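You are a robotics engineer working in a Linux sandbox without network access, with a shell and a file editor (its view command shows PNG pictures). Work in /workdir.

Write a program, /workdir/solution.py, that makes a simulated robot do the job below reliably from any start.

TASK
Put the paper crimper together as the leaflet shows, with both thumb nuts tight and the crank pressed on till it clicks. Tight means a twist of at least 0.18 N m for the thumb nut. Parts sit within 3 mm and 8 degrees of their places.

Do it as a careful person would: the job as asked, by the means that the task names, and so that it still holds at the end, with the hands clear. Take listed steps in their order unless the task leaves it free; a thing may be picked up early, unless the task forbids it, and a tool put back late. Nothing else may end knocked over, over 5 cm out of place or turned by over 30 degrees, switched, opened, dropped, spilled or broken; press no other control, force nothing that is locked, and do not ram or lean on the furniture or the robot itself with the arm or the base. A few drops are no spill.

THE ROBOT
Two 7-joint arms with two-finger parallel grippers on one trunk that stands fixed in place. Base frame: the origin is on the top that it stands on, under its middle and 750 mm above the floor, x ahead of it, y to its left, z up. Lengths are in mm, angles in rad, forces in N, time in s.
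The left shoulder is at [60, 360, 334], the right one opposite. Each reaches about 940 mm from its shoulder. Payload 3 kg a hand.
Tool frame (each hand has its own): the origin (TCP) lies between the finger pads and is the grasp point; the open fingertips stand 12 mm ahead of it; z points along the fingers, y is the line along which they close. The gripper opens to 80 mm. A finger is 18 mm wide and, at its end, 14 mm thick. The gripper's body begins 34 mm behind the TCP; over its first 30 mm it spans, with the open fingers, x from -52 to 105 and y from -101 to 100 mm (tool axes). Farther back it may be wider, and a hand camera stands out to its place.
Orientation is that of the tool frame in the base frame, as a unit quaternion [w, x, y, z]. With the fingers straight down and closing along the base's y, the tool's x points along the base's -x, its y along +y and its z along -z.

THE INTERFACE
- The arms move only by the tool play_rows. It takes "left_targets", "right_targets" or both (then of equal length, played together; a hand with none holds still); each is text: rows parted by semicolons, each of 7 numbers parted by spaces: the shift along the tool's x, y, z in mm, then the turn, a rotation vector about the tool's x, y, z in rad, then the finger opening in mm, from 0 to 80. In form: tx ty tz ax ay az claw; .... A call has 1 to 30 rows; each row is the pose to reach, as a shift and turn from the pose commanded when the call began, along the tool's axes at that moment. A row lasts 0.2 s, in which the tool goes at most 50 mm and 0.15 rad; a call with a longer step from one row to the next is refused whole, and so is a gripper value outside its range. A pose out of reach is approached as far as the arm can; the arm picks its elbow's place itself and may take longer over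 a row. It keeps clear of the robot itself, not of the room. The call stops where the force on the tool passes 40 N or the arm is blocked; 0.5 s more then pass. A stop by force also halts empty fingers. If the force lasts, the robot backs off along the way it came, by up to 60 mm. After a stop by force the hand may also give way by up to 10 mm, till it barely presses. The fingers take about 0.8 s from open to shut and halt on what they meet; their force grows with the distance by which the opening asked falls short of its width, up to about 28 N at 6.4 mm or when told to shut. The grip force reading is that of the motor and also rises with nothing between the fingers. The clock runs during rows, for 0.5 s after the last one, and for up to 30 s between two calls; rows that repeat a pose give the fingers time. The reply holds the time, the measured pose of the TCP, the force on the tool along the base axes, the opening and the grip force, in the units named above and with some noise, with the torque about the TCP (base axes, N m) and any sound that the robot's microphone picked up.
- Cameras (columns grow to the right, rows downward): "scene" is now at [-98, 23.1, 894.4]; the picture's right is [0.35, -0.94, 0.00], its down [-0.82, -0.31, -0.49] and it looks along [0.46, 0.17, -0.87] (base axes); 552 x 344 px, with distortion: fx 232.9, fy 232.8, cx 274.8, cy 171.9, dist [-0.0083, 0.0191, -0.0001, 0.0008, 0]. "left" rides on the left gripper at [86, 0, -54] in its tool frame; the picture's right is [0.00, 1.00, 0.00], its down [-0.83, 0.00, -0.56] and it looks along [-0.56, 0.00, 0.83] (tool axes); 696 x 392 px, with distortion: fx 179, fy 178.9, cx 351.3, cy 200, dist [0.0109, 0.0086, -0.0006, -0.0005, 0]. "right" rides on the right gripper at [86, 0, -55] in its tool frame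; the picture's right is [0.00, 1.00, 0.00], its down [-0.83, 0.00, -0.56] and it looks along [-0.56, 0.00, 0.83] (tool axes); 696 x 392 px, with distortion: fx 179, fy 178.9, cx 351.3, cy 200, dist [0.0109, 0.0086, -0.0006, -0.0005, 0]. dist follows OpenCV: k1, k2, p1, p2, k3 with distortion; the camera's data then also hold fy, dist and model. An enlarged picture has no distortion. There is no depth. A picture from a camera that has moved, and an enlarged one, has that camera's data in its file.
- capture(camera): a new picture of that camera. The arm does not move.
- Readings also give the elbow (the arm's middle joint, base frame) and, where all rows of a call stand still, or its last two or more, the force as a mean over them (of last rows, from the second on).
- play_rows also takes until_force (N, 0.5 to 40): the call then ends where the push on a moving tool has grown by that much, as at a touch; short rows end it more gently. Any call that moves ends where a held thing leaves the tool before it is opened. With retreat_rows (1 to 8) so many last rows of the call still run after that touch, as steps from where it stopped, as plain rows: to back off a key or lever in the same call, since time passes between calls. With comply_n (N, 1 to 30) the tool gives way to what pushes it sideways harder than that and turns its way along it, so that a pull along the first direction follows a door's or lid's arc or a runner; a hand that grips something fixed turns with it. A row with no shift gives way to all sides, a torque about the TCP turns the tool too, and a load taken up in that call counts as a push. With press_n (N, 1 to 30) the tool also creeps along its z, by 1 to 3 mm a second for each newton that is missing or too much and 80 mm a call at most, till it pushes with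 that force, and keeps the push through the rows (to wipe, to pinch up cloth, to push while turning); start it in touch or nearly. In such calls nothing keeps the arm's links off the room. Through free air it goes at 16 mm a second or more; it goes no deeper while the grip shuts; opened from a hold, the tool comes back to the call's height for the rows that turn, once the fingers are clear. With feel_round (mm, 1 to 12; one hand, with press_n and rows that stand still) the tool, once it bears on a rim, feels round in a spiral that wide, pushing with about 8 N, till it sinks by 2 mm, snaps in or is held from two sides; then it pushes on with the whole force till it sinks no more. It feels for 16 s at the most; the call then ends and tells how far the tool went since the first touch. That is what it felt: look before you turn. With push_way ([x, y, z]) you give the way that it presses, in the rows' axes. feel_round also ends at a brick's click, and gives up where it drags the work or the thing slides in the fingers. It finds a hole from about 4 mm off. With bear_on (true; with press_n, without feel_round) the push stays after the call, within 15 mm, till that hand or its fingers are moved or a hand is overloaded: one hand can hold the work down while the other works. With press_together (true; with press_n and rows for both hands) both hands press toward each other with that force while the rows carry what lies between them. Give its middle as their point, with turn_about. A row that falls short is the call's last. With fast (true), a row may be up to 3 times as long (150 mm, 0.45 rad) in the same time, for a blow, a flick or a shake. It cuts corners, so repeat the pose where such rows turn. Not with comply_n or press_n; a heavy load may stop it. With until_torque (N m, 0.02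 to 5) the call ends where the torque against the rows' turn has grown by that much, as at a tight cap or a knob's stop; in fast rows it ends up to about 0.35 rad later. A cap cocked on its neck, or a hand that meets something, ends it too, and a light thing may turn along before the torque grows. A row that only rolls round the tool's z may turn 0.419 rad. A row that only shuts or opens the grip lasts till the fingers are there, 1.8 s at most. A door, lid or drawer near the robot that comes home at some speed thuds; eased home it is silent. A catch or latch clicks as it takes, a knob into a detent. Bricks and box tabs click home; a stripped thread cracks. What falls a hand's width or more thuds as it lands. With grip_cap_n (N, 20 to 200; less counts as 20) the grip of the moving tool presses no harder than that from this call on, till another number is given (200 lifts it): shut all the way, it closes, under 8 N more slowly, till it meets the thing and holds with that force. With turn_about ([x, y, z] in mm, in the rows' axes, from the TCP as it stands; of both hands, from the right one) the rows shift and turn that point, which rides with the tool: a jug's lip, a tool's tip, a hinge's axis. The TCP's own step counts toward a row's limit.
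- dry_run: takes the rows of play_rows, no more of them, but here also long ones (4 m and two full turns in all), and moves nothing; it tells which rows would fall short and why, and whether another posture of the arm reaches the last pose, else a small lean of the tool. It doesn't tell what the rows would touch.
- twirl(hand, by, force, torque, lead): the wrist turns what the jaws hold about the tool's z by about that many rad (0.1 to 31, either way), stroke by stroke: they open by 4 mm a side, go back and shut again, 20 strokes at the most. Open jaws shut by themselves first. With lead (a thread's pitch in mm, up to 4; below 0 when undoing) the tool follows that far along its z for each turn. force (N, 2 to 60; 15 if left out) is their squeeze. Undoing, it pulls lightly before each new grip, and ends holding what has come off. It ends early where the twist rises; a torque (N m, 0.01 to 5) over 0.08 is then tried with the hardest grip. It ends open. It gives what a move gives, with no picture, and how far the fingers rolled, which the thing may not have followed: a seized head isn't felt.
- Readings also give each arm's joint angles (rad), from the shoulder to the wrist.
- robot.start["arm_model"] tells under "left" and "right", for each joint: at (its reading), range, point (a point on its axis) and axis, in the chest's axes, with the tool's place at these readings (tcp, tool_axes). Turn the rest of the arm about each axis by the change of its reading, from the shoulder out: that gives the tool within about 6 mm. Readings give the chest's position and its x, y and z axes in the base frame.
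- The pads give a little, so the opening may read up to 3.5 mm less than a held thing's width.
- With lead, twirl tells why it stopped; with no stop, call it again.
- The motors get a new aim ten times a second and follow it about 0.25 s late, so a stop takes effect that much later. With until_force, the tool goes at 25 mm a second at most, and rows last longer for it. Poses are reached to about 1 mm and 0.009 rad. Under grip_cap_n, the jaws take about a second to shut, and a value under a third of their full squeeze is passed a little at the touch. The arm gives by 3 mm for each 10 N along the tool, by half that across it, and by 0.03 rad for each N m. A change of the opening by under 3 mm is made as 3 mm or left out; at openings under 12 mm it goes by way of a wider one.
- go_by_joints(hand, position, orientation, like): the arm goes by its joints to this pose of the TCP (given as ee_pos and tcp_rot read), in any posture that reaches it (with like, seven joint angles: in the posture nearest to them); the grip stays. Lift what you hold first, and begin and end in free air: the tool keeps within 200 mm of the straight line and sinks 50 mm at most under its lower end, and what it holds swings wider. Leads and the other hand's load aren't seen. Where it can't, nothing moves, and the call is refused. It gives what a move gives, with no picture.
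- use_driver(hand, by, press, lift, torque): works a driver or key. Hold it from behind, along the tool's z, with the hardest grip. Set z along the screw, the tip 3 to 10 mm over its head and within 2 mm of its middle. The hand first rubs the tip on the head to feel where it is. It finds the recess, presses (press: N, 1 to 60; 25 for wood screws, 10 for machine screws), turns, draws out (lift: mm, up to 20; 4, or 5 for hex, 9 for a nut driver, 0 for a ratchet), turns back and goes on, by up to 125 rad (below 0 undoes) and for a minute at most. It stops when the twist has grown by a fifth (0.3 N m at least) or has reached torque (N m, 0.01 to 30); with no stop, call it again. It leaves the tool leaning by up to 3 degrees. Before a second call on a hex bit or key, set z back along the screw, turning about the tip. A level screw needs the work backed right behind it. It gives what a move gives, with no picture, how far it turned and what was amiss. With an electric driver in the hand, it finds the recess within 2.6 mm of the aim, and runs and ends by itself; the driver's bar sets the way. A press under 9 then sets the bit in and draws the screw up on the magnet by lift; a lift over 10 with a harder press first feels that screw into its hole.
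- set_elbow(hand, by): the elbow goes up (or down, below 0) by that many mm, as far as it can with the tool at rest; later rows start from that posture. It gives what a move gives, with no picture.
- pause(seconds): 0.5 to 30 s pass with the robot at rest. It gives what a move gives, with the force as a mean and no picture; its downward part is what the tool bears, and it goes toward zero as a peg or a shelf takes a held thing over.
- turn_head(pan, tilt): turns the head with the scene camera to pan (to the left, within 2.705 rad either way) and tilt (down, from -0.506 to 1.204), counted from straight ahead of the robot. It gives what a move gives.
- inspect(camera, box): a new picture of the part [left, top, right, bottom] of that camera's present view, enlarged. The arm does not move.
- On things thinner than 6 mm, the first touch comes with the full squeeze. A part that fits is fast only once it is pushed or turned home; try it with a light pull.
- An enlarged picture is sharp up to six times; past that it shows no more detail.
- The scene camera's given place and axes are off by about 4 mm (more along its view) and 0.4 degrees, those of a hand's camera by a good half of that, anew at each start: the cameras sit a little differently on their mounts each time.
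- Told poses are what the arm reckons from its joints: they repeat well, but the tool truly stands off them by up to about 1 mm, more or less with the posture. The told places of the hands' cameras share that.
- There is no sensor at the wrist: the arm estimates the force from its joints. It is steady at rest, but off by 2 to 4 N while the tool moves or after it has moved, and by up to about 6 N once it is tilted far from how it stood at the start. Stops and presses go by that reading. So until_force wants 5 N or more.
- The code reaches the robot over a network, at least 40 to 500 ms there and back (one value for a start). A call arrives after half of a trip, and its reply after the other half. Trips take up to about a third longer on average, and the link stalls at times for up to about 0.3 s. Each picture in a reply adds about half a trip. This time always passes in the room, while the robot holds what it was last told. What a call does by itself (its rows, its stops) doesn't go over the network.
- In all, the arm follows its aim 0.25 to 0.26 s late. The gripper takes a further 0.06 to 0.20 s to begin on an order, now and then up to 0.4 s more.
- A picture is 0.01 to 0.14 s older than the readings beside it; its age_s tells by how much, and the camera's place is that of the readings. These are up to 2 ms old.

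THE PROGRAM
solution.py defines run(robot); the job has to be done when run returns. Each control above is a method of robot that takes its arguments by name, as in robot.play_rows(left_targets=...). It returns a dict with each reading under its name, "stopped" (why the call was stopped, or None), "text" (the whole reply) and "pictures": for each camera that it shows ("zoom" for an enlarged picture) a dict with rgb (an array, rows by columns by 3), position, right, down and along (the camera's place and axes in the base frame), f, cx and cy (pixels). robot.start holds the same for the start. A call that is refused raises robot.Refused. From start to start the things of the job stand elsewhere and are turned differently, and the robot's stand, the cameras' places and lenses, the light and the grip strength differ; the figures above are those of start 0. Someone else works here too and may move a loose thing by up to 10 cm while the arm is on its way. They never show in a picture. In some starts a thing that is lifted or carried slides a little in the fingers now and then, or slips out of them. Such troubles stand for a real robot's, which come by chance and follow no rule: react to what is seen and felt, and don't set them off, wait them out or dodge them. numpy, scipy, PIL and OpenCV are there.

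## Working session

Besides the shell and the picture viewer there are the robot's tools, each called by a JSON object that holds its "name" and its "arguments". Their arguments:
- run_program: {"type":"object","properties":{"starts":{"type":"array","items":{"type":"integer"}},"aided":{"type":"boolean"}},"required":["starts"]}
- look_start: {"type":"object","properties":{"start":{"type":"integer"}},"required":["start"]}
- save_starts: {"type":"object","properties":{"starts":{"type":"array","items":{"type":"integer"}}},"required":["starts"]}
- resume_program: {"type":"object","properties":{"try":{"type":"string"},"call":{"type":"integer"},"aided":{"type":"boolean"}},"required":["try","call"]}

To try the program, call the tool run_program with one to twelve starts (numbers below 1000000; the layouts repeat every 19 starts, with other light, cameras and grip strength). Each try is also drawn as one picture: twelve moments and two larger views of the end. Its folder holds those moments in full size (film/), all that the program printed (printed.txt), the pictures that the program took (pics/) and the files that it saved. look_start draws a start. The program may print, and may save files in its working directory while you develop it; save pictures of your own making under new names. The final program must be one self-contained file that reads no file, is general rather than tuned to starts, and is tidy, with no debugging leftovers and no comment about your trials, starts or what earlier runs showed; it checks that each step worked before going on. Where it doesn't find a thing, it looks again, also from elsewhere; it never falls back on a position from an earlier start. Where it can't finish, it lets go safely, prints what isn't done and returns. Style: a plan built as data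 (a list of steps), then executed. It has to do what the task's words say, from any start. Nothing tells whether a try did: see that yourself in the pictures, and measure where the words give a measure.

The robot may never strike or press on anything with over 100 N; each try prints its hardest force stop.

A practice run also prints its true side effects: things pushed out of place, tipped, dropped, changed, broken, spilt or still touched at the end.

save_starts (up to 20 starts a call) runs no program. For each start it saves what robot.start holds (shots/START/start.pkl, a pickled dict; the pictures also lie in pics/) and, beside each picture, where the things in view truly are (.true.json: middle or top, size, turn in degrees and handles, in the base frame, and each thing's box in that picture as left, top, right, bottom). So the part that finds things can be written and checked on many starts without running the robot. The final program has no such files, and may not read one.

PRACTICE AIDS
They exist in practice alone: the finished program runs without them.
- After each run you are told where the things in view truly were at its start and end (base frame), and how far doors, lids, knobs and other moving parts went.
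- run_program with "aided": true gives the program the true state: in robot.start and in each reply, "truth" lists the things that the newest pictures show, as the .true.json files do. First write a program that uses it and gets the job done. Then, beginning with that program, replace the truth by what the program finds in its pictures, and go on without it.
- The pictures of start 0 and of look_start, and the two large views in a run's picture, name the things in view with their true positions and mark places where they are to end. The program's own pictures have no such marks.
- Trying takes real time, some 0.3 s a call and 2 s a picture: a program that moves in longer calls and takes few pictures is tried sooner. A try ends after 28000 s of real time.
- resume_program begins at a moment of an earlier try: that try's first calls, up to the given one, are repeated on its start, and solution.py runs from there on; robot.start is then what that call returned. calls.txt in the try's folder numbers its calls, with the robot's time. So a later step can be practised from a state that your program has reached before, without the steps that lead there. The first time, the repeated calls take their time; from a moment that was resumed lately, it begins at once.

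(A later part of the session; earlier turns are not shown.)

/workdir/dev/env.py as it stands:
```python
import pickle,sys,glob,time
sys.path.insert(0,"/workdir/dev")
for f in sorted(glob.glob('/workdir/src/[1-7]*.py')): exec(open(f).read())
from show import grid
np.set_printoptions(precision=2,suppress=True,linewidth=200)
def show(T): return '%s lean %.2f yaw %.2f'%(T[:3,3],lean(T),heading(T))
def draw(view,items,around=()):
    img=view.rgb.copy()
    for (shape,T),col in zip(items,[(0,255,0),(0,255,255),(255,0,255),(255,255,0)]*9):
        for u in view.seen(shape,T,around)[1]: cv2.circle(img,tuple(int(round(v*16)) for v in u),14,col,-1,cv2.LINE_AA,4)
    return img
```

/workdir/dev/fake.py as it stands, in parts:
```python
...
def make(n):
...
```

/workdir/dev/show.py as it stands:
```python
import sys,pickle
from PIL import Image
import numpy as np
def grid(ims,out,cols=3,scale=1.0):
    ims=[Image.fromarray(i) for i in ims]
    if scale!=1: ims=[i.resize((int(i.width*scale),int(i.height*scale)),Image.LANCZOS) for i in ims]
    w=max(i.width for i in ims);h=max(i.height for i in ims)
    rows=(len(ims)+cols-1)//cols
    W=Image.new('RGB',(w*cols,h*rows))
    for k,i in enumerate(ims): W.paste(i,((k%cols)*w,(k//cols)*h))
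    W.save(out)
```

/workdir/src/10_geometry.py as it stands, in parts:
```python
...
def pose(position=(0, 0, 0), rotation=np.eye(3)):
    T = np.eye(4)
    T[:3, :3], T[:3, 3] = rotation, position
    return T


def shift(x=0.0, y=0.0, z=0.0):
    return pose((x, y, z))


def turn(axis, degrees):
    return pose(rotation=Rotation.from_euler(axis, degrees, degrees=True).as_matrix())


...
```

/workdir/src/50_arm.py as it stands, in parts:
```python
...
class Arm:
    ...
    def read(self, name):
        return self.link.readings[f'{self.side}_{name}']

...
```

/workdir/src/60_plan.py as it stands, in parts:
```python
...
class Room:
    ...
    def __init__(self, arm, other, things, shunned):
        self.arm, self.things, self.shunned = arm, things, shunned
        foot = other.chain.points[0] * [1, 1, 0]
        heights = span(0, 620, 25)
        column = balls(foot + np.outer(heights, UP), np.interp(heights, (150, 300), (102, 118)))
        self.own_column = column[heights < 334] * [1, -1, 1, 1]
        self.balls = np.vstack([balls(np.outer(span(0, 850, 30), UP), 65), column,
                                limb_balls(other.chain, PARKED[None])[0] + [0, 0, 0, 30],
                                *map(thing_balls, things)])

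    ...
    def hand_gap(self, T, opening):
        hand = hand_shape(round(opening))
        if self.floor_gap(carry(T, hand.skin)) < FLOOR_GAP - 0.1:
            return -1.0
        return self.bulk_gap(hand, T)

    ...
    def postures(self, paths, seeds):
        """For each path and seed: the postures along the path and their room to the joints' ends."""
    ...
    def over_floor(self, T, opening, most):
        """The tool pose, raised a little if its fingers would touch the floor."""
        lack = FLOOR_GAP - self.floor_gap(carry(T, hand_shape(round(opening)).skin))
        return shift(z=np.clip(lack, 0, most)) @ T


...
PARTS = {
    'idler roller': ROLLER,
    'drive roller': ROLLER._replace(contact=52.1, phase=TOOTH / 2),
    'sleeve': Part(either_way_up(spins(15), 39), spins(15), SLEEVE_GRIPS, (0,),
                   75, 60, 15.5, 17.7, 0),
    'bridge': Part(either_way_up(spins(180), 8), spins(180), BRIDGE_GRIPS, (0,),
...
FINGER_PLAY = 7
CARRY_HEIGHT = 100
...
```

```bash
cd /workdir && cat dev/trace.py; cat dev/replay.py; cat dev/fake.py; cat dev/all8.sh; ls dev
```

```text
# ======== development trace ========
import pickle, time, traceback
np.set_printoptions(precision=2, suppress=True, linewidth=220)
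RESUME = None
STOP_AFTER = None
_T = dict(n=0, pic=0, clock=0, truth=[], log=open('trace.txt', 'w'), views=[])
def _log(*a): print(*a, file=_T['log'], flush=True)
def _show(T): return '%s lean %.1f yaw %.1f' % (T[:3, 3], lean(T), heading(T))
_TN = {'base': 'crimper base', 'leaflet': 'crimper leaflet', 'bridge': 'bridge plate', 'sleeve': 'spacer sleeve'}
def _true(th):
    c = [t for t in _T['truth'] if t['name'] == _TN.get(th.kind, th.kind)]
    if not c: return ''
    t = min(c, key=lambda t: norm(th.middle - t['centre']))
    return 'mid %s TRUE %s yaw %s tilt %s' % (th.middle.round(1), t['centre'], t.get('yaw'), t.get('tilt'))
_call = Link.call
def _traced(self, control, **kw):
    args = {k: (('%d rows ..' % (v.count(';') + 1)) + ' '.join('%g' % round(float(x), 2) for x in v.split(';')[-1].split()) if isinstance(v, str) and k.endswith('targets') else np.round(v, 2).tolist() if isinstance(v, list) else v) for k, v in kw.items() if k not in ('orientation', 'box')}
    try: r = _call(self, control, **kw)
    except Setback as e:
        _log('   refused' if control == 'go_by_joints' else '   REFUSED', control, args, str(e)[:200]); _T['n'] += 0; raise
    _T['n'] += 1
    if r.get('truth'): _T['truth'] = r['truth']
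    if control == 'inspect': _T['last'] = r['pictures']['zoom']; return r
    side = kw.get('hand') or ('left' if 'left_targets' in kw else 'right' if 'right_targets' in kw else _T.get('side', 'left')); _T['side'] = side
    notes = [x[:260] for x in r['text'].split('\n') if not x.startswith(('left_', 'right_', 'chest', 'clock', 'head', 'left joints', 'right joints', 'stops so far'))]
    if 'left_ee_pos' in r:
        _T['clock'] = r['clock']
        _log('   %d t%.0f %s' % (_T['n'], r['clock'], control[:4]), ' '.join('%s=%s' % (k[:7], v) for k, v in args.items() if k != 'hand'), '->', side[0], r[side + '_ee_pos'], 'F', r[side + '_ft_force'], 'Tz', r[side + '_torque'][2], 'w', r[side + '_width'], notes or '')
    else: _log('   %d %s' % (_T['n'], control), [n[:200] for n in notes] if control == 'dry_run' and 'short' in r['text'] else '')
    return r
Link.call = _traced
def _save(name, views, items, around=()):
    _T['pic'] += 1; ims = []
    for v in views:
        img = v.rgb.copy()
        for (shape, T), col in zip(items, [(0, 255, 0), (0, 255, 255), (255, 0, 255), (255, 255, 0)] * 9):
            for u in v.seen(shape, T, around)[1]: cv2.circle(img, tuple(int(round(x * 16)) for x in u), 12, col, -1, cv2.LINE_AA, 4)
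        ims.append(cv2.resize(img, views[0].rgb.shape[1::-1]))
    img = np.hstack(ims) if len(ims) < 4 else np.vstack([np.hstack(ims[:3]), np.hstack(ims[3:6])])
    f = 'o%03d_%s' % (_T['pic'], name.replace(' ', '_')); cv2.imwrite(f + '.jpg', img[:, :, ::-1], [1, 85])
    return f
def _keep(f, views, **more):
    pickle.dump(dict(views=[dict(png=cv2.imencode('.jpg', v.rgb, [1, 97])[1], pose=v.pose, told=v.told, f=v.f, centre=v.centre, screens=[(next((k for k, s in SHAPES.items() if s is sh), None) or -2 * sh.boxes[1][3], T) for sh, T in v.screens]) for v in views], **more), open(f + '.pkl', 'wb'))
_locate = locate
def locate(views, thing, things):
    if len(views) == 1 and thing.kind == 'base' and not _T['job'].mounted: return _locate(views, thing, things)
    before = thing.pose; rivals = thing.rivals; t0 = time.process_time(); ok = _locate(views, thing, things); around = thing.neighbours(things)
    f = _save(thing.kind, views, [tuple(thing)], around); _keep(f, views, kind=thing.kind, before=before, rivals=rivals, after=thing.pose, around=[(t.kind, t.pose) for t in around], mounted=[(t.kind, t.seat) for t in _T['job'].mounted])
    b = _T['job'].base
    _log(' LOCATE', f, ok, _show(thing.pose), 'moved', (thing.pose - before)[:3, 3], 'sup %.2f' % support(views, *thing, around), _true(thing), 'onbase %s' % _show(inv(b.pose) @ thing.pose) if b and thing.kind != 'base' and norm(thing.middle - b.middle) < 110 and thing.pose[2, 3] > 14 else '', '%.1fs' % (time.process_time() - t0))
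    return ok
_hold = Job.measure_hold
def _mh(self, arm):
    H = arm.hold; look = arm.look; got = []
    arm.look = lambda *a: got.append(look(*a)) or got[-1]
    try: _hold(self, arm)
    finally:
        del arm.look
        if got:
            f = _save('held', got, [tuple(arm.load)]); _keep(f, got, kind=arm.load.kind, before=arm.tool @ H, after=arm.load.pose, tool=arm.tool)
            m = arm.load.shape.middle
            _log(' HOLD', f, 'shift', carry(arm.hold, m) - carry(H, m), 'turn', np.degrees(untwist(arm.hold @ inv(H))[3:]), 'sup %.2f' % support(got, *arm.load), _show(arm.load.pose), _true(arm.load))
Job.measure_hold = _mh
_fm = fit_mount
def fit_mount(views, T, pad_view, pads):
    e, T = _fm(views, T, pad_view, pads)
    f = _save('mount', views, [(SHAPES['base'], T)]); _keep(f, views + [pad_view])
    _log(' MOUNT', f, untwist(e)[:3], np.degrees(untwist(e)[3:]), _show(T), 'sup %.2f pads %.2f' % (support(views, BASE_CIRCLES, T), support([pad_view], *pads)))
    return e, T
_tip = Job.tip_offset
def _to(self, views, x, top):
    o = _tip(self, views, x, top); _log(' TIP', o); return o
Job.tip_offset = _to
_stock = Job.take_stock
def _ts(self, views, former):
    _stock(self, views, former); f = _save('survey', views, [tuple(t) for t in self.things]); _keep(f, views)
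    _log(' STOCK', f, 'missing', self.missing())
    for t in self.things: _log('     ', t.kind, _show(t.pose), _true(t))
Job.take_stock = _ts
_choose = Job.choose_grasp
def _cg(self, thing, x):
    t0 = time.process_time(); g = _choose(self, thing, x)
    _log(' GRASP', thing.kind, g and (g.arm.side, 'grip', [i for i, h in enumerate(PARTS[thing.kind].grips) if h is g.grip], 'w', g.grip.width, 'cant', g.grip.cant, 'cost %.1f' % g.cost, 'direct', bool(g.direct), str(g.tool[:3, 3]), str(g.tool[:3, 2])), '%.1fs' % (time.process_time() - t0))
    return g
Job.choose_grasp = _cg
def _state(job):
    th = lambda t: (t.kind, t.pose, t.rivals, t.seat, t.placed)
    return dict(start=_T['start'], n=_T['n'], base=job.base and th(job.base), loose=[th(t) for t in job.loose], mounted=[th(t) for t in job.mounted], scene=job.scene.offset,
                arms={s: (a.camera.offset, a.camera.mount_error, a.aim, a.opening) for s, a in job.arms.items()})
class _Shell:
    def __init__(s, robot, start): s._r, s.start = robot, start
    def __getattr__(s, k): return getattr(s._r, k)
_persist = Job.persist
def _p(self, name, action, arguments):
    k = [p[0] for p in PLAN].index(name)
    if k < _T.get('first', 0): return True
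    _log('STEP', k, name, 'call', _T['n'], 't', _T['clock']); pickle.dump(dict(_state(self), step=k), open('state_%02d.pkl' % k, 'wb'))
    ok = _persist(self, name, action, arguments)
    if STOP_AFTER == k: raise SystemExit
    return ok
Job.persist = _p
MAX_SURVEYS = 3
_sv = Job.survey
def _survey(self):
    _T['surveys'] = _T.get('surveys', 0) + 1
    if _T['surveys'] > MAX_SURVEYS: raise SystemExit
    _sv(self)
Job.survey = _survey
_sinit = Setback.__init__
def _si(self, *a):
    if 'go_by_joints was' not in a[0]: _log(' SETBACK', *a)
    Exception.__init__(self, *a)
Setback.__init__ = _si
_init = Job.__init__
def _i(self, robot):
    _T['job'] = self
    if not RESUME: _T['start'] = robot.start; return _init(self, robot)
    st = pickle.load(open(RESUME, 'rb')); _T['start'] = st['start']; _init(self, _Shell(robot, st['start'])); self.link.readings = robot.start
    def th(d):
        t = Thing(d[0], d[1]); t.rivals, t.seat = d[2:4]; t.placed = d[4] if len(d) > 4 else t.seat is not None; return t
    self.base = st['base'] and th(st['base']); self.loose = [th(d) for d in st['loose']]; self.mounted = [th(d) for d in st['mounted']]; self.scene.offset = st['scene']
    for s, a in self.arms.items(): a.camera.offset, a.camera.mount_error, a.aim, a.opening = st['arms'][s]
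    if 'left_ee_pos' not in robot.start: self.link.readings = robot.pause(seconds=0.5); st['n'] += 1
    _T['n'], _T['first'] = st['n'], st['step']
Job.__init__ = _i
BREAKAWAY = False
def _breakaway(job):
    for x in (-POST_X, POST_X):
        nut = job.mounted_at('thumb nut', x)
        arm, grasp = job.hover_over(nut, x, 17, NUT_OPENING, range(0, 360, 15), (-20, -40))
        job.close_in(arm, grasp, 22); job.regrip(arm, grasp, 0); job.link.call('pause', seconds=0.5); idle = arm.twist_felt; seen = []
        for _ in range(14):
            arm.roll(-0.03); seen.append(round(idle - arm.twist_felt, 2))
        job.let_go(arm); _log(' BREAKAWAY', x, seen); print('breakaway', x, seen)
CHAOS = 0
_rng = np.random.default_rng()
_take = Job.take
def _tk(self, thing, grasp):
    _take(self, thing, grasp); arm = grasp.arm; key = ('drop', thing.kind)
    if _rng.random() < CHAOS and key not in _T:
        _T[key] = 1; pitch = _rng.choice([0, 0, 25, 40]); over = _rng.random() < 0.3
        if over:
            self.travel(arm, way_to_seat(self.room(arm), thing.kind, arm.hold, arm.read('width'), self.seats(thing.kind, _rng.choice([-POST_X, POST_X, PIN_X])))[0])
            arm.move(shift(*_rng.normal(0, 15, 2)) @ arm.aim)
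        elif pitch and arm.can_move(arm.aim @ turn('y', pitch)): arm.move(arm.aim @ turn('y', pitch))
        _log(' CHAOS drop', thing.kind, 'pitch', pitch, 'over base' * int(over), _show(thing.pose))
        arm.set_fingers(80); arm.set_fingers(0)
Job.take = _tk
_run = run
def run(robot):
    try:
        _run(robot)
        if BREAKAWAY: _breakaway(_T['job'])
    except SystemExit: pass
    except Exception: _log(traceback.format_exc()); print(traceback.format_exc()[-700:])
    _log('END', _T['n'], _T['clock']); print('end at', _T['clock'])
exec(open('/workdir/dev/env.py').read())
def load(f):
    d=pickle.load(open(f,'rb')); vs=[]
    for v in d['views']:
        rgb=cv2.imdecode(v['png'],1); T=v['told']
        w=View(dict(rgb=rgb,position=T[:3,3],right=T[:3,0],down=T[:3,1],along=T[:3,2],f=v['f'],cx=v['centre'][0],cy=v['centre'][1]))
        w.pose=v['pose']; w.screens=[(SHAPES[k] if isinstance(k,str) else finger_shape(round(k,1)),T) for k,T in v['screens']]
        vs.append(w)
    d['views']=vs
    if 'around' in d: d['around']=[Thing(k,T) for k,T in d['around']]
    return d
def out(ims,f='/workdir/dev/out.jpg'):
    cv2.imwrite(f,np.hstack(ims)[:,:,::-1])
exec(open('dev/env.py').read())
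FOUND=pickle.load(open('dev/found.pkl','rb')); D=pickle.load(open('dev/survey.pkl','rb'))
TN={'base':'crimper base','leaflet':'crimper leaflet','bridge':'bridge plate','sleeve':'spacer sleeve'}
class Fake:
    class Refused(Exception): pass
    def __init__(s,n): s.start=pickle.load(open(f'shots/{n}/start.pkl','rb'))
def setq(job,side,q): job.link.readings[side+'_joint angles']=list(q)
def make(n):
    job=Job(Fake(n))
    for k,T,r in FOUND[n]:
        th=Thing(k,T)
        if k=='base': job.base=th; continue
        if k in PARTS:
            t=min([t for t in D[n]['truth'] if t['name']==TN.get(k,k)],key=lambda t:norm(th.middle[:2]-t['centre'][:2]))
            if t['tilt']<2 or k=='bridge':
                th.pose=pose([*t['centre'][:2],t['foot_top_z'][0]])@turn('z',heading(T))
            else:
                z=T[:3,2].copy(); az=np.degrees(np.arctan2(z[1],z[0])); R=turn('z',az)@turn('y',t['tilt'])
                if k not in('sleeve','thumb nut'): R=R@turn('z',heading(inv(R)@T))
                th.pose=pose(t['centre']-carry(R,th.shape.middle))@R
                p=th.skin; th.pose=shift(z=-(p[:,2]-floor_height([Thing(a,b) for a,b,_ in FOUND[n]],p)).min())@th.pose
        job.loose.append(th)
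    setq(job,'left',PARKED); setq(job,'right',folded(-.6))
    return job
def fromstate(run,k):
    st=pickle.load(open('runs/%s/state_%02d.pkl'%(run,k),'rb'))
    F=Fake.__new__(Fake); F.start=st['start']; job=Job(F)
    def th(d):
        t=Thing(d[0],d[1]); t.rivals,t.seat=d[2:4]; return t
    job.base=th(st['base']); job.loose=[th(d) for d in st['loose']]; job.mounted=[th(d) for d in st['mounted']]
    setq(job,'left',PARKED); setq(job,'right',folded(-.6))
    return job
export OMP_NUM_THREADS=1 OPENBLAS_NUM_THREADS=1; (timeout 550 python3 dev/t8.py 0 1 2 3 4 5 6 7 8 9 > /tmp/a.txt 2>&1 &  timeout 550 python3 dev/t8.py 10 11 12 13 14 15 16 17 18 > /tmp/b.txt 2>&1; wait); cat /tmp/a.txt /tmp/b.txt
all0.png
all1.png
all8.sh
boundary.pkl
build.sh
calls.sh
env.py
exp1.py
exp2.py
exp3.py
exp4.py
exp5.py
exp6.py
exp7.py
exp_lib.py
eyes.pkl
fake.py
found.pkl
kin.py
lay.py
lib0.py
lib1.py
m1.png
m2.png
measure.py
measure2.py
measure3.py
measure4.py
measure5.py
mkdata.py
mont.py
mosaic.py
out.jpg
replay.py
show.py
survey.pkl
t1.py
t10.py
t11.py
t12.py
t13.py
t14.py
t15.py
t16.py
t17.py
t18.py
t19.py
t2.py
t20.py
t21.py
t22.py
t23.py
t3.py
t4.py
t5.py
t6.py
t7.py
t8.py
t9.py
tr.sh
trace.py
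vis0.py
```

```bash
cd /workdir && cat dev/env.py dev/t8.py dev/t22.py dev/t20.py; python3 dev/t22.py 2>&1 | tail -40
```

```text
import pickle,sys,glob,time
sys.path.insert(0,"/workdir/dev")
for f in sorted(glob.glob('/workdir/src/[1-7]*.py')): exec(open(f).read())
from show import grid
np.set_printoptions(precision=2,suppress=True,linewidth=200)
def show(T): return '%s lean %.2f yaw %.2f'%(T[:3,3],lean(T),heading(T))
def draw(view,items,around=()):
    img=view.rgb.copy()
    for (shape,T),col in zip(items,[(0,255,0),(0,255,255),(255,0,255),(255,255,0)]*9):
        for u in view.seen(shape,T,around)[1]: cv2.circle(img,tuple(int(round(v*16)) for v in u),14,col,-1,cv2.LINE_AA,4)
    return img
exec(open('dev/fake.py').read())
def desc(g,kind):
    H=inv(g.grip.tool); p=-np.degrees(np.arctan2(-H[0,2],-H[2,2])); s=g.arm.side[0]
    if g.grip.spare>4: s+=' FLAT%d'%g.grip.width
    elif abs(p)>1: s+=' p%.0f'%p
    if kind=='crank' and g.grip.tool[0,3]>30: s+=' knob'
    if g.grip.cant: s+=' c%d'%g.grip.cant
    return s+(' k%.1f'%g.way.cost if g.way.cost>.8 else '')
class Stop(Exception): pass
for n in map(int,sys.argv[1:]):
    job=make(n); out='%d'%n; t0=time.time()
    for name,act,*a in PLAN:
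        if act is Job.mount:
            kind,x=a; th=min((t for t in job.loose if t.kind==kind),key=lambda t:lean(t.pose)>20); out+='|'+kind[:3]
            for rep in range(3):
                g=job.choose_grasp(th,x); rel=None
                if g is None: out+=' NONE'; break
                arm=g.arm; room=job.room(arm,but=th); setq(job,arm.side,g.way.posture); setq(job,job.other(arm).side,PARKED); out+=' '+desc(g,kind)
                look=way_to_look(job.room(arm),th.middle,())
                if look.cost>1.5: out+=' LOOK%.1f'%look.cost
                if g.direct:
                    w2,rel=way_to_seat(room,kind,inv(g.grip.tool),g.grip.width,job.seats(kind,x))
                    out+=(' s%.1f'%w2.cost if w2.cost>1.3 else '')+(' d%.0f'%(rel[2,3]-PARTS[kind].seat) if rel[2,3]-PARTS[kind].seat>1 else ''); break
                job.loose.remove(th); arm.load=th; arm.hold=inv(g.grip.tool); arm.taken_from=g.place; job.link.readings[arm.side+'_width']=g.grip.width
                job.rise=lambda a:None
                def tr(arm,way): raise Stop(way)
                job.travel=tr; t1=time.time()
                try: job.set_aside(arm,x)
                except Stop as e: w=e.args[0]
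                arm.load=None; job.loose.append(th)
                if w is NO_WAY: out+=' NOREST'; break
                th.pose=shift(z=-CARRY_HEIGHT)@w.goal@arm.hold; out+=' ->%s(%.0fs)'%(th.middle[:2].round(),time.time()-t1)
            if rel is None: rel=job.seats(kind,x)[0]
            job.loose.remove(th); th.seat=inv(job.base.pose)@rel; th.seat[2,3]=62.5 if kind=='thumb nut' else PARTS[kind].seat; job.mounted.append(th); job.place_base(job.base.pose)
    print(out.replace('|idl r|','|').replace('|dri r|','|').replace('|sle l|','|').replace('|thu l|','|').replace('|bri r|','|'),'%.0fs'%(time.time()-t0),flush=True)
exec(open('dev/fake.py').read())
rows=pickle.load(open('dev/boundary.pkl','rb'))
start,_=pickle.load(open('runs/034_start5/dry.pkl','rb'))
F=Fake.__new__(Fake); F.start=start; job=Job(F)
for s,a in job.arms.items():
    T,P,A=a.chain.forward(PARKED[None]); print(s,'shoulder',P[0,1],'axis2',A[0,1],'elbow',P[0,3])
n=0
for side,q,T,why,rad in rows:
    if 'meet' not in why: continue
    arm=job.arms[side]; room=Room(arm,job.other(arm),[],[])
    qq,r=arm.chain.solve(T[None],q[None]); g=room.bulk_gap(hand_shape(50),T),room.limb_gap(qq[0])
    if min(g)>2:
        c=job.other(arm).chain.points[0]*[1,1,0]; m=np.array([1,np.sign(c[1]),1])
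        sk=carry(T,hand_shape(50).skin); k=norm(sk[:,:2]-c[:2],axis=1).argmin(); L=limb_balls(arm.chain,qq)[0]
        print(side[0],why[-4:],'gap %.0f %.0f'%g,'tcp',((T[:3,3]-c)*m).round(),'near',((sk[k]-c)*m).round(),'loc',hand_shape(50).skin[k].round(),'wrist',((L[4,:3]-c)*m).round(),'rad %.2f'%rad)
exec(open('dev/fake.py').read())
job=fromstate('032_start24',10)
th=next(t for t in job.loose if t.kind=='thumb nut'); th.pose=pose([178.8,-300.9,5])
for t in job.things: print(t.kind,t.middle.round())
for arm in job.arms.values():
      room=job.room(arm,but=th)
      for i,g in enumerate(PARTS[th.kind].grips):
            op=g.width+FINGER_PLAY
            gs=[th.pose@T@g.tool for T in PARTS[th.kind].turns]; gs=[room.over_floor(T@turn('x',g.cant),op,g.spare) for T in gs if T[2,2]<-.5 and abs(T[2,1])<.3]
            if not gs: continue
            paths=np.array([[T, shift(z=35) @ T, shift(z=CARRY_HEIGHT) @ T, T @ shift(z=-35), T @ shift(z=-95)] for T in gs])
            gaps=np.array([[room.hand_gap(T,op) for T in p] for p in paths])
            out = paths[0, 0, :3, 3] - arm.chain.points[0]; swing = np.arctan2(out[1], out[0]) * arm.chain.axes[0, 2]
            qs,rooms=room.postures(paths,[[swing, 0, 0, 2.2, t, 1, r] for t in (0, -1.5, 1.5) for r in (-2.6, -0.8, 1)])
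            for b in np.flatnonzero(gaps.min(1)>-6):
                print('%s%d %s gap %s room %.2f limb %.0f col %.0f'%(arm.side[0],i,gs[b][:3,2],gaps[b].round().astype(int),rooms[b].max(),min(map(room.limb_gap,qs[b,rooms[b].argmax()])),norm(carry(gs[b],hand_shape(op).skin)[:,:2]-(60,-360),axis=1).min()))
left shoulder [ 59.7 360.1 334.1] axis2 [-0.56 -0.83  0.  ] elbow [ 44.75 370.2  660.26]
right shoulder [  59.7 -359.9  334.1] axis2 [ 0.56 -0.83  0.  ] elbow [  44.72 -369.97  660.27]
r body gap 3 3 tcp [ 98. -98.  30.] near [ 72. -76.  95.] loc [-52.  20. -48.] wrist [  52. -237.  201.] rad 0.00
r body gap 4 36 tcp [ 96. -96.  30.] near [ 84. -65.  95.] loc [-52. -20. -48.] wrist [ 110. -204.  227.] rad 0.00
r body gap 4 40 tcp [132. -35.  30.] near [ 98. -39.  95.] loc [-52.  20. -48.] wrist [ 152. -149.  223.] rad 0.00
r  arm gap 7 16 tcp [224. -60. 110.] near [112. -27. 193.] loc [ -18.  101. -100.] wrist [188. -55. 332.] rad 0.00
r  arm gap 14 26 tcp [237. -64. 170.] near [125. -31. 253.] loc [ -18.  101. -100.] wrist [198. -58. 391.] rad 0.00
r  arm gap 20 43 tcp [258. -69. 240.] near [146. -36. 323.] loc [ -18.  101. -100.] wrist [214. -63. 460.] rad 0.00
r  arm gap 3 8 tcp [170. -46. 240.] near [115. -39. 288.] loc [-52. -20. -48.] wrist [ 155. -132.  447.] rad 0.00
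r body gap 6 53 tcp [ 152. -151.   30.] near [ 91. -59. 119.] loc [  -3.  101. -100.] wrist [ 180. -156.  253.] rad 0.00
r body gap 3 22 tcp [209. -56.  30.] near [ 92. -51. 113.] loc [  18.  101. -100.] wrist [ 176. -212.  189.] rad 0.00
r  arm gap 8 18 tcp [225. -60. 110.] near [114. -24. 193.] loc [ -18.  101. -100.] wrist [191. -54. 332.] rad 0.00
r  arm gap 20 42 tcp [256. -69. 240.] near [145. -33. 323.] loc [ -18.  101. -100.] wrist [214. -61. 461.] rad 0.00
r  arm gap 9 20 tcp [238.  42. 240.] near [121.  47. 323.] loc [  18.  101. -100.] wrist [ 190. -114.  395.] rad 0.00
l body gap 7 2 tcp [  46. -172.   30.] near [ 80. -74.  64.] loc [-22. 101. -34.] wrist [  60. -259.  237.] rad 0.00
l body gap 4 37 tcp [ 96. -96.  30.] near [ 84. -65.  95.] loc [-52.  20. -48.] wrist [ 111. -204.  227.] rad 0.00
l body gap 3 4 tcp [ 98. -97.  30.] near [ 72. -76.  95.] loc [-52. -20. -48.] wrist [  53. -238.  200.] rad 0.00
l body gap 4 40 tcp [132. -35.  30.] near [ 98. -38.  95.] loc [-52. -20. -48.] wrist [ 152. -149.  223.] rad 0.00
l  arm gap 4 13 tcp [216. -58.  30.] near [103. -25. 113.] loc [ -18. -101. -100.] wrist [181. -52. 252.] rad 0.00
l  arm gap 8 17 tcp [225. -60. 110.] near [113. -27. 193.] loc [ -18. -101. -100.] wrist [189. -55. 332.] rad 0.00
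l  arm gap 14 26 tcp [237. -63. 170.] near [125. -30. 253.] loc [ -18. -101. -100.] wrist [198. -58. 391.] rad 0.00
l  arm gap 3 8 tcp [170. -45. 240.] near [115. -39. 288.] loc [-52.  20. -48.] wrist [ 155. -132.  447.] rad 0.00
l  arm gap 20 43 tcp [258. -69. 240.] near [146. -36. 323.] loc [ -18. -101. -100.] wrist [214. -62. 460.] rad 0.00
l  arm gap 3 19 tcp [144.  25. 110.] near [ 87. -58. 150.] loc [ -22. -101.  -34.] wrist [175. -95. 297.] rad 0.00
l body gap 4 14 tcp [ 99. -98.  30.] near [ 73. -76.  95.] loc [-52. -20. -48.] wrist [  64. -249.  193.] rad 0.00
l body gap 6 53 tcp [ 152. -151.   30.] near [ 91. -59. 119.] loc [  -3. -101. -100.] wrist [ 180. -156.  253.] rad 0.00
l body gap 3 21 tcp [209. -56.  30.] near [ 92. -51. 113.] loc [  18. -101. -100.] wrist [ 175. -211.  189.] rad 0.00
l  arm gap 7 17 tcp [224. -60. 110.] near [113. -24. 193.] loc [ -18. -101. -100.] wrist [190. -54. 332.] rad 0.00
l  arm gap 20 42 tcp [256. -68. 240.] near [145. -32. 323.] loc [ -18. -101. -100.] wrist [213. -61. 461.] rad 0.00
l  arm gap 10 21 tcp [239.  42. 240.] near [122.  47. 323.] loc [  18. -101. -100.] wrist [ 190. -113.  395.] rad 0.00
```

```bash
cd /workdir && cat > dev/t24.py <<'EOF'
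exec(open('dev/fake.py').read())
n=int(sys.argv[1]); kind=sys.argv[2]
job=make(n)
th=next(t for t in job.loose if t.kind==kind)
print(th.middle)
for arm in job.arms.values():
      room=job.room(arm,but=th)
      for i,g in enumerate(PARTS[th.kind].grips):
            op=g.width+FINGER_PLAY
            gs=[th.pose@T@g.tool for T in PARTS[th.kind].turns]; gs=[room.over_floor(T@turn('x',g.cant),op,g.spare) for T in gs if T[2,2]<-.5 and abs(T[2,1])<.3]
            if not gs: continue
            paths=np.array([[T, shift(z=35) @ T, shift(z=CARRY_HEIGHT) @ T, T @ shift(z=-35), T @ shift(z=-95)] for T in gs])
            gaps=np.array([[room.hand_gap(T,op) for T in p] for p in paths])
            out = paths[0, 0, :3, 3] - arm.chain.points[0]; swing = np.arctan2(out[1], out[0]) * arm.chain.axes[0, 2]
            qs,rooms=room.postures(paths,[[swing, 0, 0, 2.2, t, 1, r] for t in (0, -1.5, 1.5) for r in (-2.6, -0.8, 1)])
            for b in np.flatnonzero(gaps.min(1)>-6):
                if rooms[b].max()>0: print('%s%d %s gap %s room %.2f limb %s'%(arm.side[0],i,gs[b][:3,2],gaps[b].round().astype(int),rooms[b].max(),np.round(list(map(room.limb_gap,qs[b,rooms[b].argmax()])))))
EOF
python3 dev/t24.py 0 'idler roller'; grep -n "GRASP idler" runs/032_start19/trace.txt
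```

```text
[185.  380.   30.1]
l22 [-0.86  0.14 -0.5 ] gap [ 7  3 -4 10 20] room 0.63 limb [  4.   5.  24. -24. -41.]
l22 [-0.83 -0.25 -0.5 ] gap [10  8  1 19 20] room 0.67 limb [ 12.  12.  30. -16. -50.]
r12 [-0.45 -0.03 -0.89] gap [ 3  2 -5 18 20] room 1.38 limb [18. 16. 18. 31. 43.]
r13 [-0.46  0.14 -0.88] gap [ 2  1 -5 18 20] room 1.72 limb [16. 14. 17. 30. 46.]
r19 [-0.63  0.1  -0.77] gap [-1  7  8  6 20] room 1.41 limb [41. 41. 43. 48. 46.]
44: GRASP idler roller ('right', 'grip', [12], 'w', 46, 'cant', 0, 'cost 2.4', 'direct', True, '[190.55 381.63  38.3 ]', '[-0.45 -0.04 -0.89]') 0.8s
52: GRASP idler roller ('right', 'grip', [12], 'w', 46, 'cant', 0, 'cost 1.6', 'direct', True, '[186.18 380.54  43.82]', '[-0.45 -0.03 -0.89]') 0.3s
```

```bash
cd /workdir && sed -i 's/np.interp(heights, (150, 300), (102, 118))/np.interp(heights, (200, 350), (102, 118))/' src/60_plan.py && python3 dev/t24.py 0 'idler roller'; python3 dev/t20.py | tail -22; sh dev/all8.sh
```

```text
[185.  380.   30.1]
l22 [-0.86  0.14 -0.5 ] gap [ 7  7  2 10 20] room 0.63 limb [  4.   5.  24. -24. -41.]
l22 [-0.83 -0.25 -0.5 ] gap [10 13  7 19 20] room 0.67 limb [ 12.  12.  30. -16. -50.]
r12 [-0.42  0.17 -0.89] gap [-4 -4 -6 10 20] room 1.79 limb [17. 15. 12. 29. 43.]
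r12 [-0.45 -0.03 -0.89] gap [ 3  2  1 18 20] room 1.38 limb [24. 21. 18. 32. 43.]
r13 [-0.46  0.14 -0.88] gap [ 2  1  0 18 20] room 1.72 limb [18. 19. 17. 31. 46.]
r14 [-0.48  0.01 -0.88] gap [ 1  1 -1 18 20] room 1.46 limb [24. 25. 22. 33. 45.]
r16 [-0.47  0.38 -0.8 ] gap [-6 -5 -5  8 20] room 1.93 limb [18. 21. 22. 33. 51.]
r19 [-0.63  0.1  -0.77] gap [-1  7  8  6 20] room 1.41 limb [41. 41. 43. 48. 46.]
r2 [-0.22 -0.22 -0.95] gap [-5 -6 -5  5 20] room -1.00 limb -68 col 96
r4 [-0.45  0.12 -0.88] gap [-2 -2 -2 14 20] room -1.00 limb 54 col 100
r4 [-0.47  0.   -0.88] gap [ 5  4  5 20 20] room -1.00 limb 57 col 106
r4 [-0.45 -0.12 -0.88] gap [ 8  8  9 18 20] room -1.00 limb 65 col 110
r4 [-0.41 -0.23 -0.88] gap [ 6 11 11 19 20] room -1.00 limb 77 col 113
r4 [-0.33 -0.33 -0.88] gap [ 7  6  7 20 20] room -1.00 limb 95 col 108
r4 [-0.23 -0.41 -0.88] gap [ 4  3  4 18 20] room -1.00 limb 96 col 105
r6 [-0.55  0.15 -0.82] gap [-1  3  4 20 20] room -1.00 limb 44 col 105
r6 [-0.57  0.   -0.82] gap [-1 10 10 20 20] room -1.00 limb 46 col 112
r6 [-0.55 -0.15 -0.82] gap [-1 18 18 17 20] room -1.00 limb 56 col 119
r6 [-0.5  -0.29 -0.82] gap [-1 20 20 16 20] room -1.00 limb 73 col 122
r6 [-0.41 -0.41 -0.82] gap [-1 14 14 16 20] room -1.00 limb 77 col 116
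r6 [-0.29 -0.5  -0.82] gap [-1  7  7 19 20] room -1.00 limb 79 col 109
r7 [-0.76 -0.2  -0.62] gap [ 2  2 -2 11 20] room 0.42 limb -32 col 104
r7 [-0.68 -0.39 -0.62] gap [ 4  4  0  7 20] room 0.44 limb 10 col 106
r11 [-0.68  0.18 -0.71] gap [-1  4  4 -1 20] room -1.00 limb 3 col 106
r11 [-0.71  0.   -0.71] gap [-1 10 10 -1 20] room 0.03 limb -1 col 112
r11 [-0.68 -0.18 -0.71] gap [-1 12 18 -1 20] room 0.11 limb 6 col 120
r11 [-0.61 -0.35 -0.71] gap [-1  9 20 -1 20] room 0.12 limb 31 col 122
r11 [-0.5  -0.5  -0.71] gap [-1 10 14 -1 20] room 0.07 limb 60 col 116
r11 [-0.35 -0.61 -0.71] gap [-1  7  7 -1 20] room 0.08 limb -8 col 109
r11 [-0.18 -0.68 -0.71] gap [-1  0  0 -1 20] room 0.13 limb 10 col 102
0|idl NONE|dri r p-18|sle r|thu r k0.9|cra l FLAT51 12s
1|sle l|thu l|cra l p78 knob k0.8 14s
2|sle r|sle l p78 s1.3 d14|thu l|cra l FLAT51 11s
3|sle l|bri r k0.9|thu r|cra r FLAT29 knob ->[200. -22.](1s) r p-60 knob 11s
4|sle r|thu l|cra l FLAT26 ->[170.  67.](5s) r p-45 knob k0.9 17s
5|idl r k1.1|sle l|thu l p-28 k1.4|cra l p65 s1.9 d10 9s
6|idl r p-18|sle r|sle r|thu r k1.6|cra l p78 knob 10s
7|sle l|thu r|cra l p-60 knob 7s
8|idl r p-27|sle l|thu r|thu l p-18|cra l p-60 knob 9s
9|idl r p-18|sle r|sle l p78 d14|bri r c10|thu r p18|cra l FLAT51 17s
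10|idl r k1.1|dri r p-18|sle r|thu r p28|cra l FLAT51 14s
11|sle r|sle l p78 d14|thu r k1.8 LOOK1.7|cra l FLAT51 19s
12|idl r k1.0|sle l|thu r|thu l p-28|cra l p-45 knob 8s
13|idl r p-18|sle l FLAT39 k1.6 ->[ 230. -201.](8s) l p78 s1.3 d29|thu l|cra l p-45 knob 24s
14|sle r|sle r p-45 k1.4 d2|thu r k0.9|cra l p-45 knob 12s
15|idl r k1.1|sle l p-45 d14|thu r|cra l p-75 knob d4 17s
16|idl r p-18|dri r p-18|sle r|sle r k0.8|thu l k1.6|thu l p-18|cra l p78 knob k0.8 12s
17|idl r p-33|sle l p25|thu r p18|thu l p-18|cra l p78 knob 15s
18|sle r|sle l p78 d5|thu l|cra l p78 knob 12s
```

```bash
cd /workdir && sed -i 's/np.interp(heights, (200, 350), (102, 118))/np.interp(heights, (200, 350), (100, 114))/' src/60_plan.py && python3 dev/t8.py 0 5 8 17; grep -n "GRASP thumb\|SETBACK\|REFUSED\|refused" runs/032_start24/trace.txt | head -30
```

```text
0|idl r p-27 k1.4|dri r p-18|sle r|thu r k0.9|cra l FLAT51 15s
5|idl r k0.9|sle l|thu l p-28 k1.4|cra l p65 s1.9 d10 10s
8|idl r p-18|sle l|thu r|thu l p-18|cra l p-60 knob 9s
17|idl r p-33|sle l p25|thu r p18|thu l p-18|cra l p78 knob 15s
227: GRASP thumb nut ('left', 'grip', [0], 'w', 27, 'cant', 0, 'cost 1.0', 'direct', True, '[ 271.64 -235.41   21.91]', '[-0.  0. -1.]') 0.8s
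238: GRASP thumb nut ('left', 'grip', [0], 'w', 27, 'cant', 0, 'cost 0.5', 'direct', True, '[ 271.19 -235.5    21.01]', '[-0.  0. -1.]') 0.4s
336: GRASP thumb nut None 0.1s
339:   refused go_by_joints {'hand': 'right', 'like': [-2.55, -0.2, 0.0, 2.15, 0.0, 1.6, 0.0], 'position': [-275.49, -585.2, 369.32]} go_by_joints was refused: it found no way there; nothing moved
346:   refused go_by_joints {'hand': 'left', 'like': [1.28, 0.72, -0.01, 1.58, 0.41, 0.99, -2.13], 'position': [213.2, -299.42, 109.02]} go_by_joints was refused: it found no way there; nothing moved
352: GRASP thumb nut ('left', 'grip', [2], 'w', 27, 'cant', 0, 'cost 2.1', 'direct', True, '[ 180.82 -299.77   22.53]', '[-0.27 -0.15 -0.95]') 0.5s
353:   refused go_by_joints {'hand': 'right', 'like': [-0.9, -0.6, 0.0, 2.42, 0.0, 1.32, 0.0], 'position': [289.97, -650.38, 419.44]} go_by_joints was refused: it found no way there; nothing moved
361: GRASP thumb nut ('left', 'grip', [2], 'w', 27, 'cant', 0, 'cost 7.1', 'direct', True, '[ 180.82 -299.77   22.53]', '[-0.27 -0.15 -0.95]') 0.5s
364: GRASP thumb nut ('left', 'grip', [2], 'w', 27, 'cant', 0, 'cost 12.1', 'direct', True, '[ 180.82 -299.77   22.53]', '[-0.27 -0.15 -0.95]') 0.5s
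367: GRASP thumb nut ('left', 'grip', [2], 'w', 27, 'cant', 0, 'cost 17.1', 'direct', True, '[ 180.82 -299.77   22.53]', '[-0.27 -0.15 -0.95]') 0.5s
370: GRASP thumb nut ('left', 'grip', [2], 'w', 27, 'cant', 0, 'cost 22.1', 'direct', True, '[ 180.82 -299.77   22.53]', '[-0.27 -0.15 -0.95]') 0.5s
373: GRASP thumb nut ('left', 'grip', [2], 'w', 27, 'cant', 0, 'cost 27.1', 'direct', True, '[ 180.82 -299.77   22.53]', '[-0.27 -0.15 -0.95]') 0.5s
376: GRASP thumb nut ('left', 'grip', [2], 'w', 27, 'cant', 0, 'cost 32.1', 'direct', True, '[ 180.82 -299.77   22.53]', '[-0.27 -0.15 -0.95]') 0.5s
379: SETBACK the thumb nut could not be approached
399: GRASP thumb nut None 0.1s
407: GRASP thumb nut ('left', 'grip', [2], 'w', 27, 'cant', 0, 'cost 37.2', 'direct', True, '[ 180.75 -299.81   22.53]', '[-0.27 -0.15 -0.95]') 0.5s
411: GRASP thumb nut ('left', 'grip', [2], 'w', 27, 'cant', 0, 'cost 42.2', 'direct', True, '[ 180.75 -299.81   22.53]', '[-0.27 -0.15 -0.95]') 0.5s
414: GRASP thumb nut ('left', 'grip', [2], 'w', 27, 'cant', 0, 'cost 47.2', 'direct', True, '[ 180.75 -299.81   22.53]', '[-0.27 -0.15 -0.95]') 0.5s
417: GRASP thumb nut ('left', 'grip', [2], 'w', 27, 'cant', 0, 'cost 52.2', 'direct', True, '[ 180.75 -299.81   22.53]', '[-0.27 -0.15 -0.95]') 0.5s
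420: GRASP thumb nut ('left', 'grip', [2], 'w', 27, 'cant', 0, 'cost 57.2', 'direct', True, '[ 180.75 -299.81   22.53]', '[-0.27 -0.15 -0.95]') 0.5s
423: GRASP thumb nut ('left', 'grip', [2], 'w', 27, 'cant', 0, 'cost 62.2', 'direct', True, '[ 180.75 -299.81   22.53]', '[-0.27 -0.15 -0.95]') 0.5s
426: GRASP thumb nut ('left', 'grip', [2], 'w', 27, 'cant', 0, 'cost 67.2', 'direct', True, '[ 180.75 -299.81   22.53]', '[-0.27 -0.15 -0.95]') 0.6s
429: SETBACK the thumb nut could not be approached
449: GRASP thumb nut None 0.1s
457: GRASP thumb nut ('left', 'grip', [2], 'w', 27, 'cant', 0, 'cost 72.2', 'direct', True, '[ 180.63 -299.86   22.53]', '[-0.27 -0.15 -0.95]') 0.5s
461: GRASP thumb nut ('left', 'grip', [2], 'w', 27, 'cant', 0, 'cost 77.2', 'direct', True, '[ 180.63 -299.86   22.53]', '[-0.27 -0.15 -0.95]') 0.5s
464: GRASP thumb nut ('left', 'grip', [2], 'w', 27, 'cant', 0, 'cost 82.2', 'direct', True, '[ 180.63 -299.86   22.53]', '[-0.27 -0.15 -0.95]') 0.5s
467: GRASP thumb nut ('left', 'grip', [2], 'w', 27, 'cant', 0, 'cost 87.2', 'direct', True, '[ 180.63 -299.86   22.53]', '[-0.27 -0.15 -0.95]') 0.5s
470: GRASP thumb nut ('left', 'grip', [2], 'w', 27, 'cant', 0, 'cost 92.2', 'direct', True, '[ 180.63 -299.86   22.53]', '[-0.27 -0.15 -0.95]') 0.5s
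473: GRASP thumb nut ('left', 'grip', [2], 'w', 27, 'cant', 0, 'cost 97.2', 'direct', True, '[ 180.63 -299.86   22.53]', '[-0.27 -0.15 -0.95]') 0.5s
```

```bash
cd /workdir && sed -n 334,366p runs/032_start24/trace.txt | cut -c1-420; python3 dev/t20.py | grep -v "room -1" | tail -22
```

```text
 LOCATE o042_thumb_nut True [264.47  54.66  62.13] lean 2.0 yaw -39.7 moved [-0.03 -0.32 -0.48] sup 0.58 mid [264.3  54.8  69.2] TRUE [265.0, 55.0, 70.0] yaw -177.0 tilt 0 onbase [-64.68  -0.03  62.02] lean 2.0 yaw 50.3 0.1s
STEP 10 second thumb nut on its post call 324 t 463.0
 GRASP thumb nut None 0.1s
   325 t466 go_b like=[0.07, -0.6, 0.0, 2.42, 0.0, 1.32, -0.88] positio=[429.36, -333.41, 419.44] -> r [429.3, -334.1, 419.3] F [1.3, 0.8, -0.2] Tz -0.03 w 34.6 
   326 t468 go_b like=[-0.9, -0.6, 0.0, 2.42, 0.0, 1.32, 0.0] positio=[289.97, -650.38, 419.44] -> r [289.8, -650.9, 419.3] F [-0.6, 0.3, 0.7] Tz 0.02 w 34.6 
   refused go_by_joints {'hand': 'right', 'like': [-2.55, -0.2, 0.0, 2.15, 0.0, 1.6, 0.0], 'position': [-275.49, -585.2, 369.32]} go_by_joints was refused: it found no way there; nothing moved
   327 t472 play right_t=11 rows ..133.71 -310.01 25.5 -0.1 0.21 0.91 34.7 -> r [-35.3, -738.0, 393.6] F [-2.3, -1.8, -1.1] Tz 0.07 w 34.6 
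   328 t474 play right_t=10 rows ..81.89 -269.63 44.1 -0.23 0.18 0.7 34.7 -> r [-275.0, -585.1, 369.6] F [-0.3, -0.5, -0.7] Tz 0.23 w 34.6 
   329 t476 play right_t=1 rows ..-0.17 0 0.4 0 0 0 34.7 -> r [-275.7, -585.5, 369.8] F [-0.1, -0.4, -0.1] Tz 0.24 w 34.6 
   330 t480 go_b like=[-0.6, -0.6, 0.0, 2.42, 0.0, 1.32, 0.0] positio=[365.7, 569.01, 418.85] -> l [366.3, 568.6, 418.9] F [-1.1, -0.3, 0.6] Tz -0.09 w 36.0 
   331 t481 play left_ta=2 rows ..0 0 0 0 0 0 70 -> l [366.2, 568.7, 418.8] F [-1.3, -0.4, 0.6] Tz -0.09 w 70.0 
   332 t485 go_b like=[1.03, 0.18, 0.04, 2.01, 0.33, 1.02, -1.53] positio=[300.0, -166.68, 267.34] -> l [299.8, -166.1, 267.3] F [-0.3, -0.1, 0.5] Tz 0.03 w 70.0 
   refused go_by_joints {'hand': 'left', 'like': [1.28, 0.72, -0.01, 1.58, 0.41, 0.99, -2.13], 'position': [213.2, -299.42, 109.02]} go_by_joints was refused: it found no way there; nothing moved
   333 t488 play left_ta=8 rows ..-105.47 60.01 187.51 0.12 -0.03 0.71 70 -> l [212.9, -299.7, 110.0] F [-0.6, -0.8, -0.9] Tz -0.03 w 70.0 
   334 t488 play left_ta=1 rows ..0.36 -0 0.99 0 -0 0 70 -> l [213.2, -299.5, 108.9] F [-0.4, -1.0, -0.3] Tz -0.01 w 70.0 
   335 t490 play left_ta=3 rows ..0 0 0 0 0 -1.22 70 -> l [213.6, -299.2, 109.2] F [-1.2, -0.2, 0.4] Tz -0.15 w 70.0 
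   337 t491 play left_ta=3 rows ..0 0 0 0 0 1.22 70 -> l [213.3, -299.4, 109.4] F [-1.3, -0.4, 0.3] Tz -0.12 w 70.0 
 LOCATE o043_thumb_nut True [ 178.81 -300.93    4.94] lean 0.0 yaw -0.0 moved [-2.35  0.67 -4.82] sup 0.78 mid [ 178.8 -300.9   12. ] TRUE [179.0, -301.0, 13.0] yaw 112.0 tilt 0  0.3s
 GRASP thumb nut ('left', 'grip', [2], 'w', 27, 'cant', 0, 'cost 2.1', 'direct', True, '[ 180.82 -299.77   22.53]', '[-0.27 -0.15 -0.95]') 0.5s
   refused go_by_joints {'hand': 'right', 'like': [-0.9, -0.6, 0.0, 2.42, 0.0, 1.32, 0.0], 'position': [289.97, -650.38, 419.44]} go_by_joints was refused: it found no way there; nothing moved
   339 t495 play right_t=11 rows ..159.46 297.19 31.55 0.19 -0.18 -0.87 34.7 -> r [22.7, -743.4, 403.8] F [-0.5, -0.3, 0.0] Tz 0.12 w 34.6 
   340 t498 play right_t=10 rows ..113.78 258.99 25.79 0.15 -0.14 -0.75 34.7 -> r [290.3, -650.0, 419.7] F [-0.3, 0.3, 0.4] Tz 0.11 w 34.6 
   341 t499 play right_t=1 rows ..0 0 0.43 0 0 0 34.7 -> r [290.2, -650.2, 419.6] F [-0.2, 0.2, 0.4] Tz 0.11 w 34.6 
   342 t501 go_b like=[-2.55, -0.2, 0.0, 2.15, 0.0, 1.6, 0.0] positio=[-275.49, -585.2, 369.32] -> r [-276.2, -584.0, 368.7] F [1.1, -1.5, -0.4] Tz 0.29 w 34.6 
   343 t502 play left_ta=2 rows ..0 0 0 0 0 0 34 -> l [213.2, -299.3, 108.8] F [-1.1, -0.8, 0.7] Tz -0.16 w 34.0 
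   344 t504 go_b like=[1.21, 0.6, 0.1, 1.83, 0.4, 0.68, -1.64] positio=[206.25, -285.09, 111.83] -> l [206.0, -285.4, 112.0] F [-0.7, 0.9, 1.2] Tz 0.01 w 34.0 
   346 dry_run ["left hand would fall short: row 1 (row 1: the arm would meet the robot's body; short by 18.0 mm and 0.0 rad; no clear posture reaches the last pose from here; it does with the tool turned by [-0.244, "]
 GRASP thumb nut ('left', 'grip', [2], 'w', 27, 'cant', 0, 'cost 7.1', 'direct', True, '[ 180.82 -299.77   22.53]', '[-0.27 -0.15 -0.95]') 0.5s
   347 t506 go_b like=[1.21, 0.6, 0.1, 1.83, 0.4, 0.68, -1.64] positio=[206.25, -285.09, 111.83] -> l [206.1, -285.2, 111.7] F [-0.6, 0.9, 1.2] Tz 0.01 w 34.0 
   349 dry_run ["left hand would fall short: row 1 (row 1: the arm would meet the robot's body; short by 18.0 mm and 0.0 rad; no clear posture reaches the last pose from here; it does with the tool turned by [-0.244, "]
 GRASP thumb nut ('left', 'grip', [2], 'w', 27, 'cant', 0, 'cost 12.1', 'direct', True, '[ 180.82 -299.77   22.53]', '[-0.27 -0.15 -0.95]') 0.5s
   350 t507 go_b like=[1.21, 0.6, 0.1, 1.83, 0.4, 0.68, -1.64] positio=[206.25, -285.09, 111.83] -> l [206.1, -285.3, 111.7] F [-0.6, 0.9, 1.2] Tz 0.02 w 34.0 
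   352 dry_run ["left hand would fall short: row 1 (row 1: the arm would meet the robot's body; short by 18.0 mm and 0.0 rad; no clear posture reaches the last pose from here; it does with the tool turned by [-0.244, "]
l6 [-0.5  -0.29 -0.82] gap [-1 20 20 16 20] room 2.26 limb 28 col 122
l6 [-0.41 -0.41 -0.82] gap [-1 16 16 16 20] room 2.34 limb 17 col 116
l6 [-0.29 -0.5  -0.82] gap [-1  9  9 19 20] room 2.33 limb 0 col 109
l7 [-0.76 -0.2  -0.62] gap [ 2  4  1 11 20] room 1.91 limb -32 col 104
l7 [-0.68 -0.39 -0.62] gap [ 6  7  3  7 20] room 2.00 limb 10 col 106
l7 [-0.56 -0.56 -0.62] gap [ 0  0 -3 11 20] room 2.01 limb 44 col 100
l11 [-0.68  0.18 -0.71] gap [-1  6  6 -1 20] room 1.13 limb 3 col 106
l11 [-0.71  0.   -0.71] gap [-1 12 12 -1 20] room 1.78 limb -1 col 112
l11 [-0.68 -0.18 -0.71] gap [-1 12 20 -1 20] room 2.01 limb 6 col 120
l11 [-0.61 -0.35 -0.71] gap [-1  9 20 -1 20] room 2.19 limb 31 col 122
l11 [-0.5  -0.5  -0.71] gap [-1 10 16 -1 20] room 2.27 limb 43 col 116
l11 [-0.35 -0.61 -0.71] gap [-1  9  9 -1 20] room 2.15 limb 19 col 109
l11 [-0.18 -0.68 -0.71] gap [-1  2  2 -1 20] room 1.52 limb -2 col 102
r7 [-0.76 -0.2  -0.62] gap [ 2  4  1 11 20] room 0.42 limb -32 col 104
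r7 [-0.68 -0.39 -0.62] gap [ 6  6  3  7 20] room 0.44 limb 10 col 106
r7 [-0.56 -0.56 -0.62] gap [ 0  0 -3 11 20] room 0.39 limb 48 col 100
r11 [-0.71  0.   -0.71] gap [-1 12 12 -1 20] room 0.03 limb -1 col 112
r11 [-0.68 -0.18 -0.71] gap [-1 12 20 -1 20] room 0.11 limb 6 col 120
r11 [-0.61 -0.35 -0.71] gap [-1  9 20 -1 20] room 0.12 limb 31 col 122
r11 [-0.5  -0.5  -0.71] gap [-1 10 16 -1 20] room 0.07 limb 60 col 116
r11 [-0.35 -0.61 -0.71] gap [-1  9  9 -1 20] room 0.08 limb -8 col 109
r11 [-0.18 -0.68 -0.71] gap [-1  2  2 -1 20] room 0.13 limb 10 col 102
```

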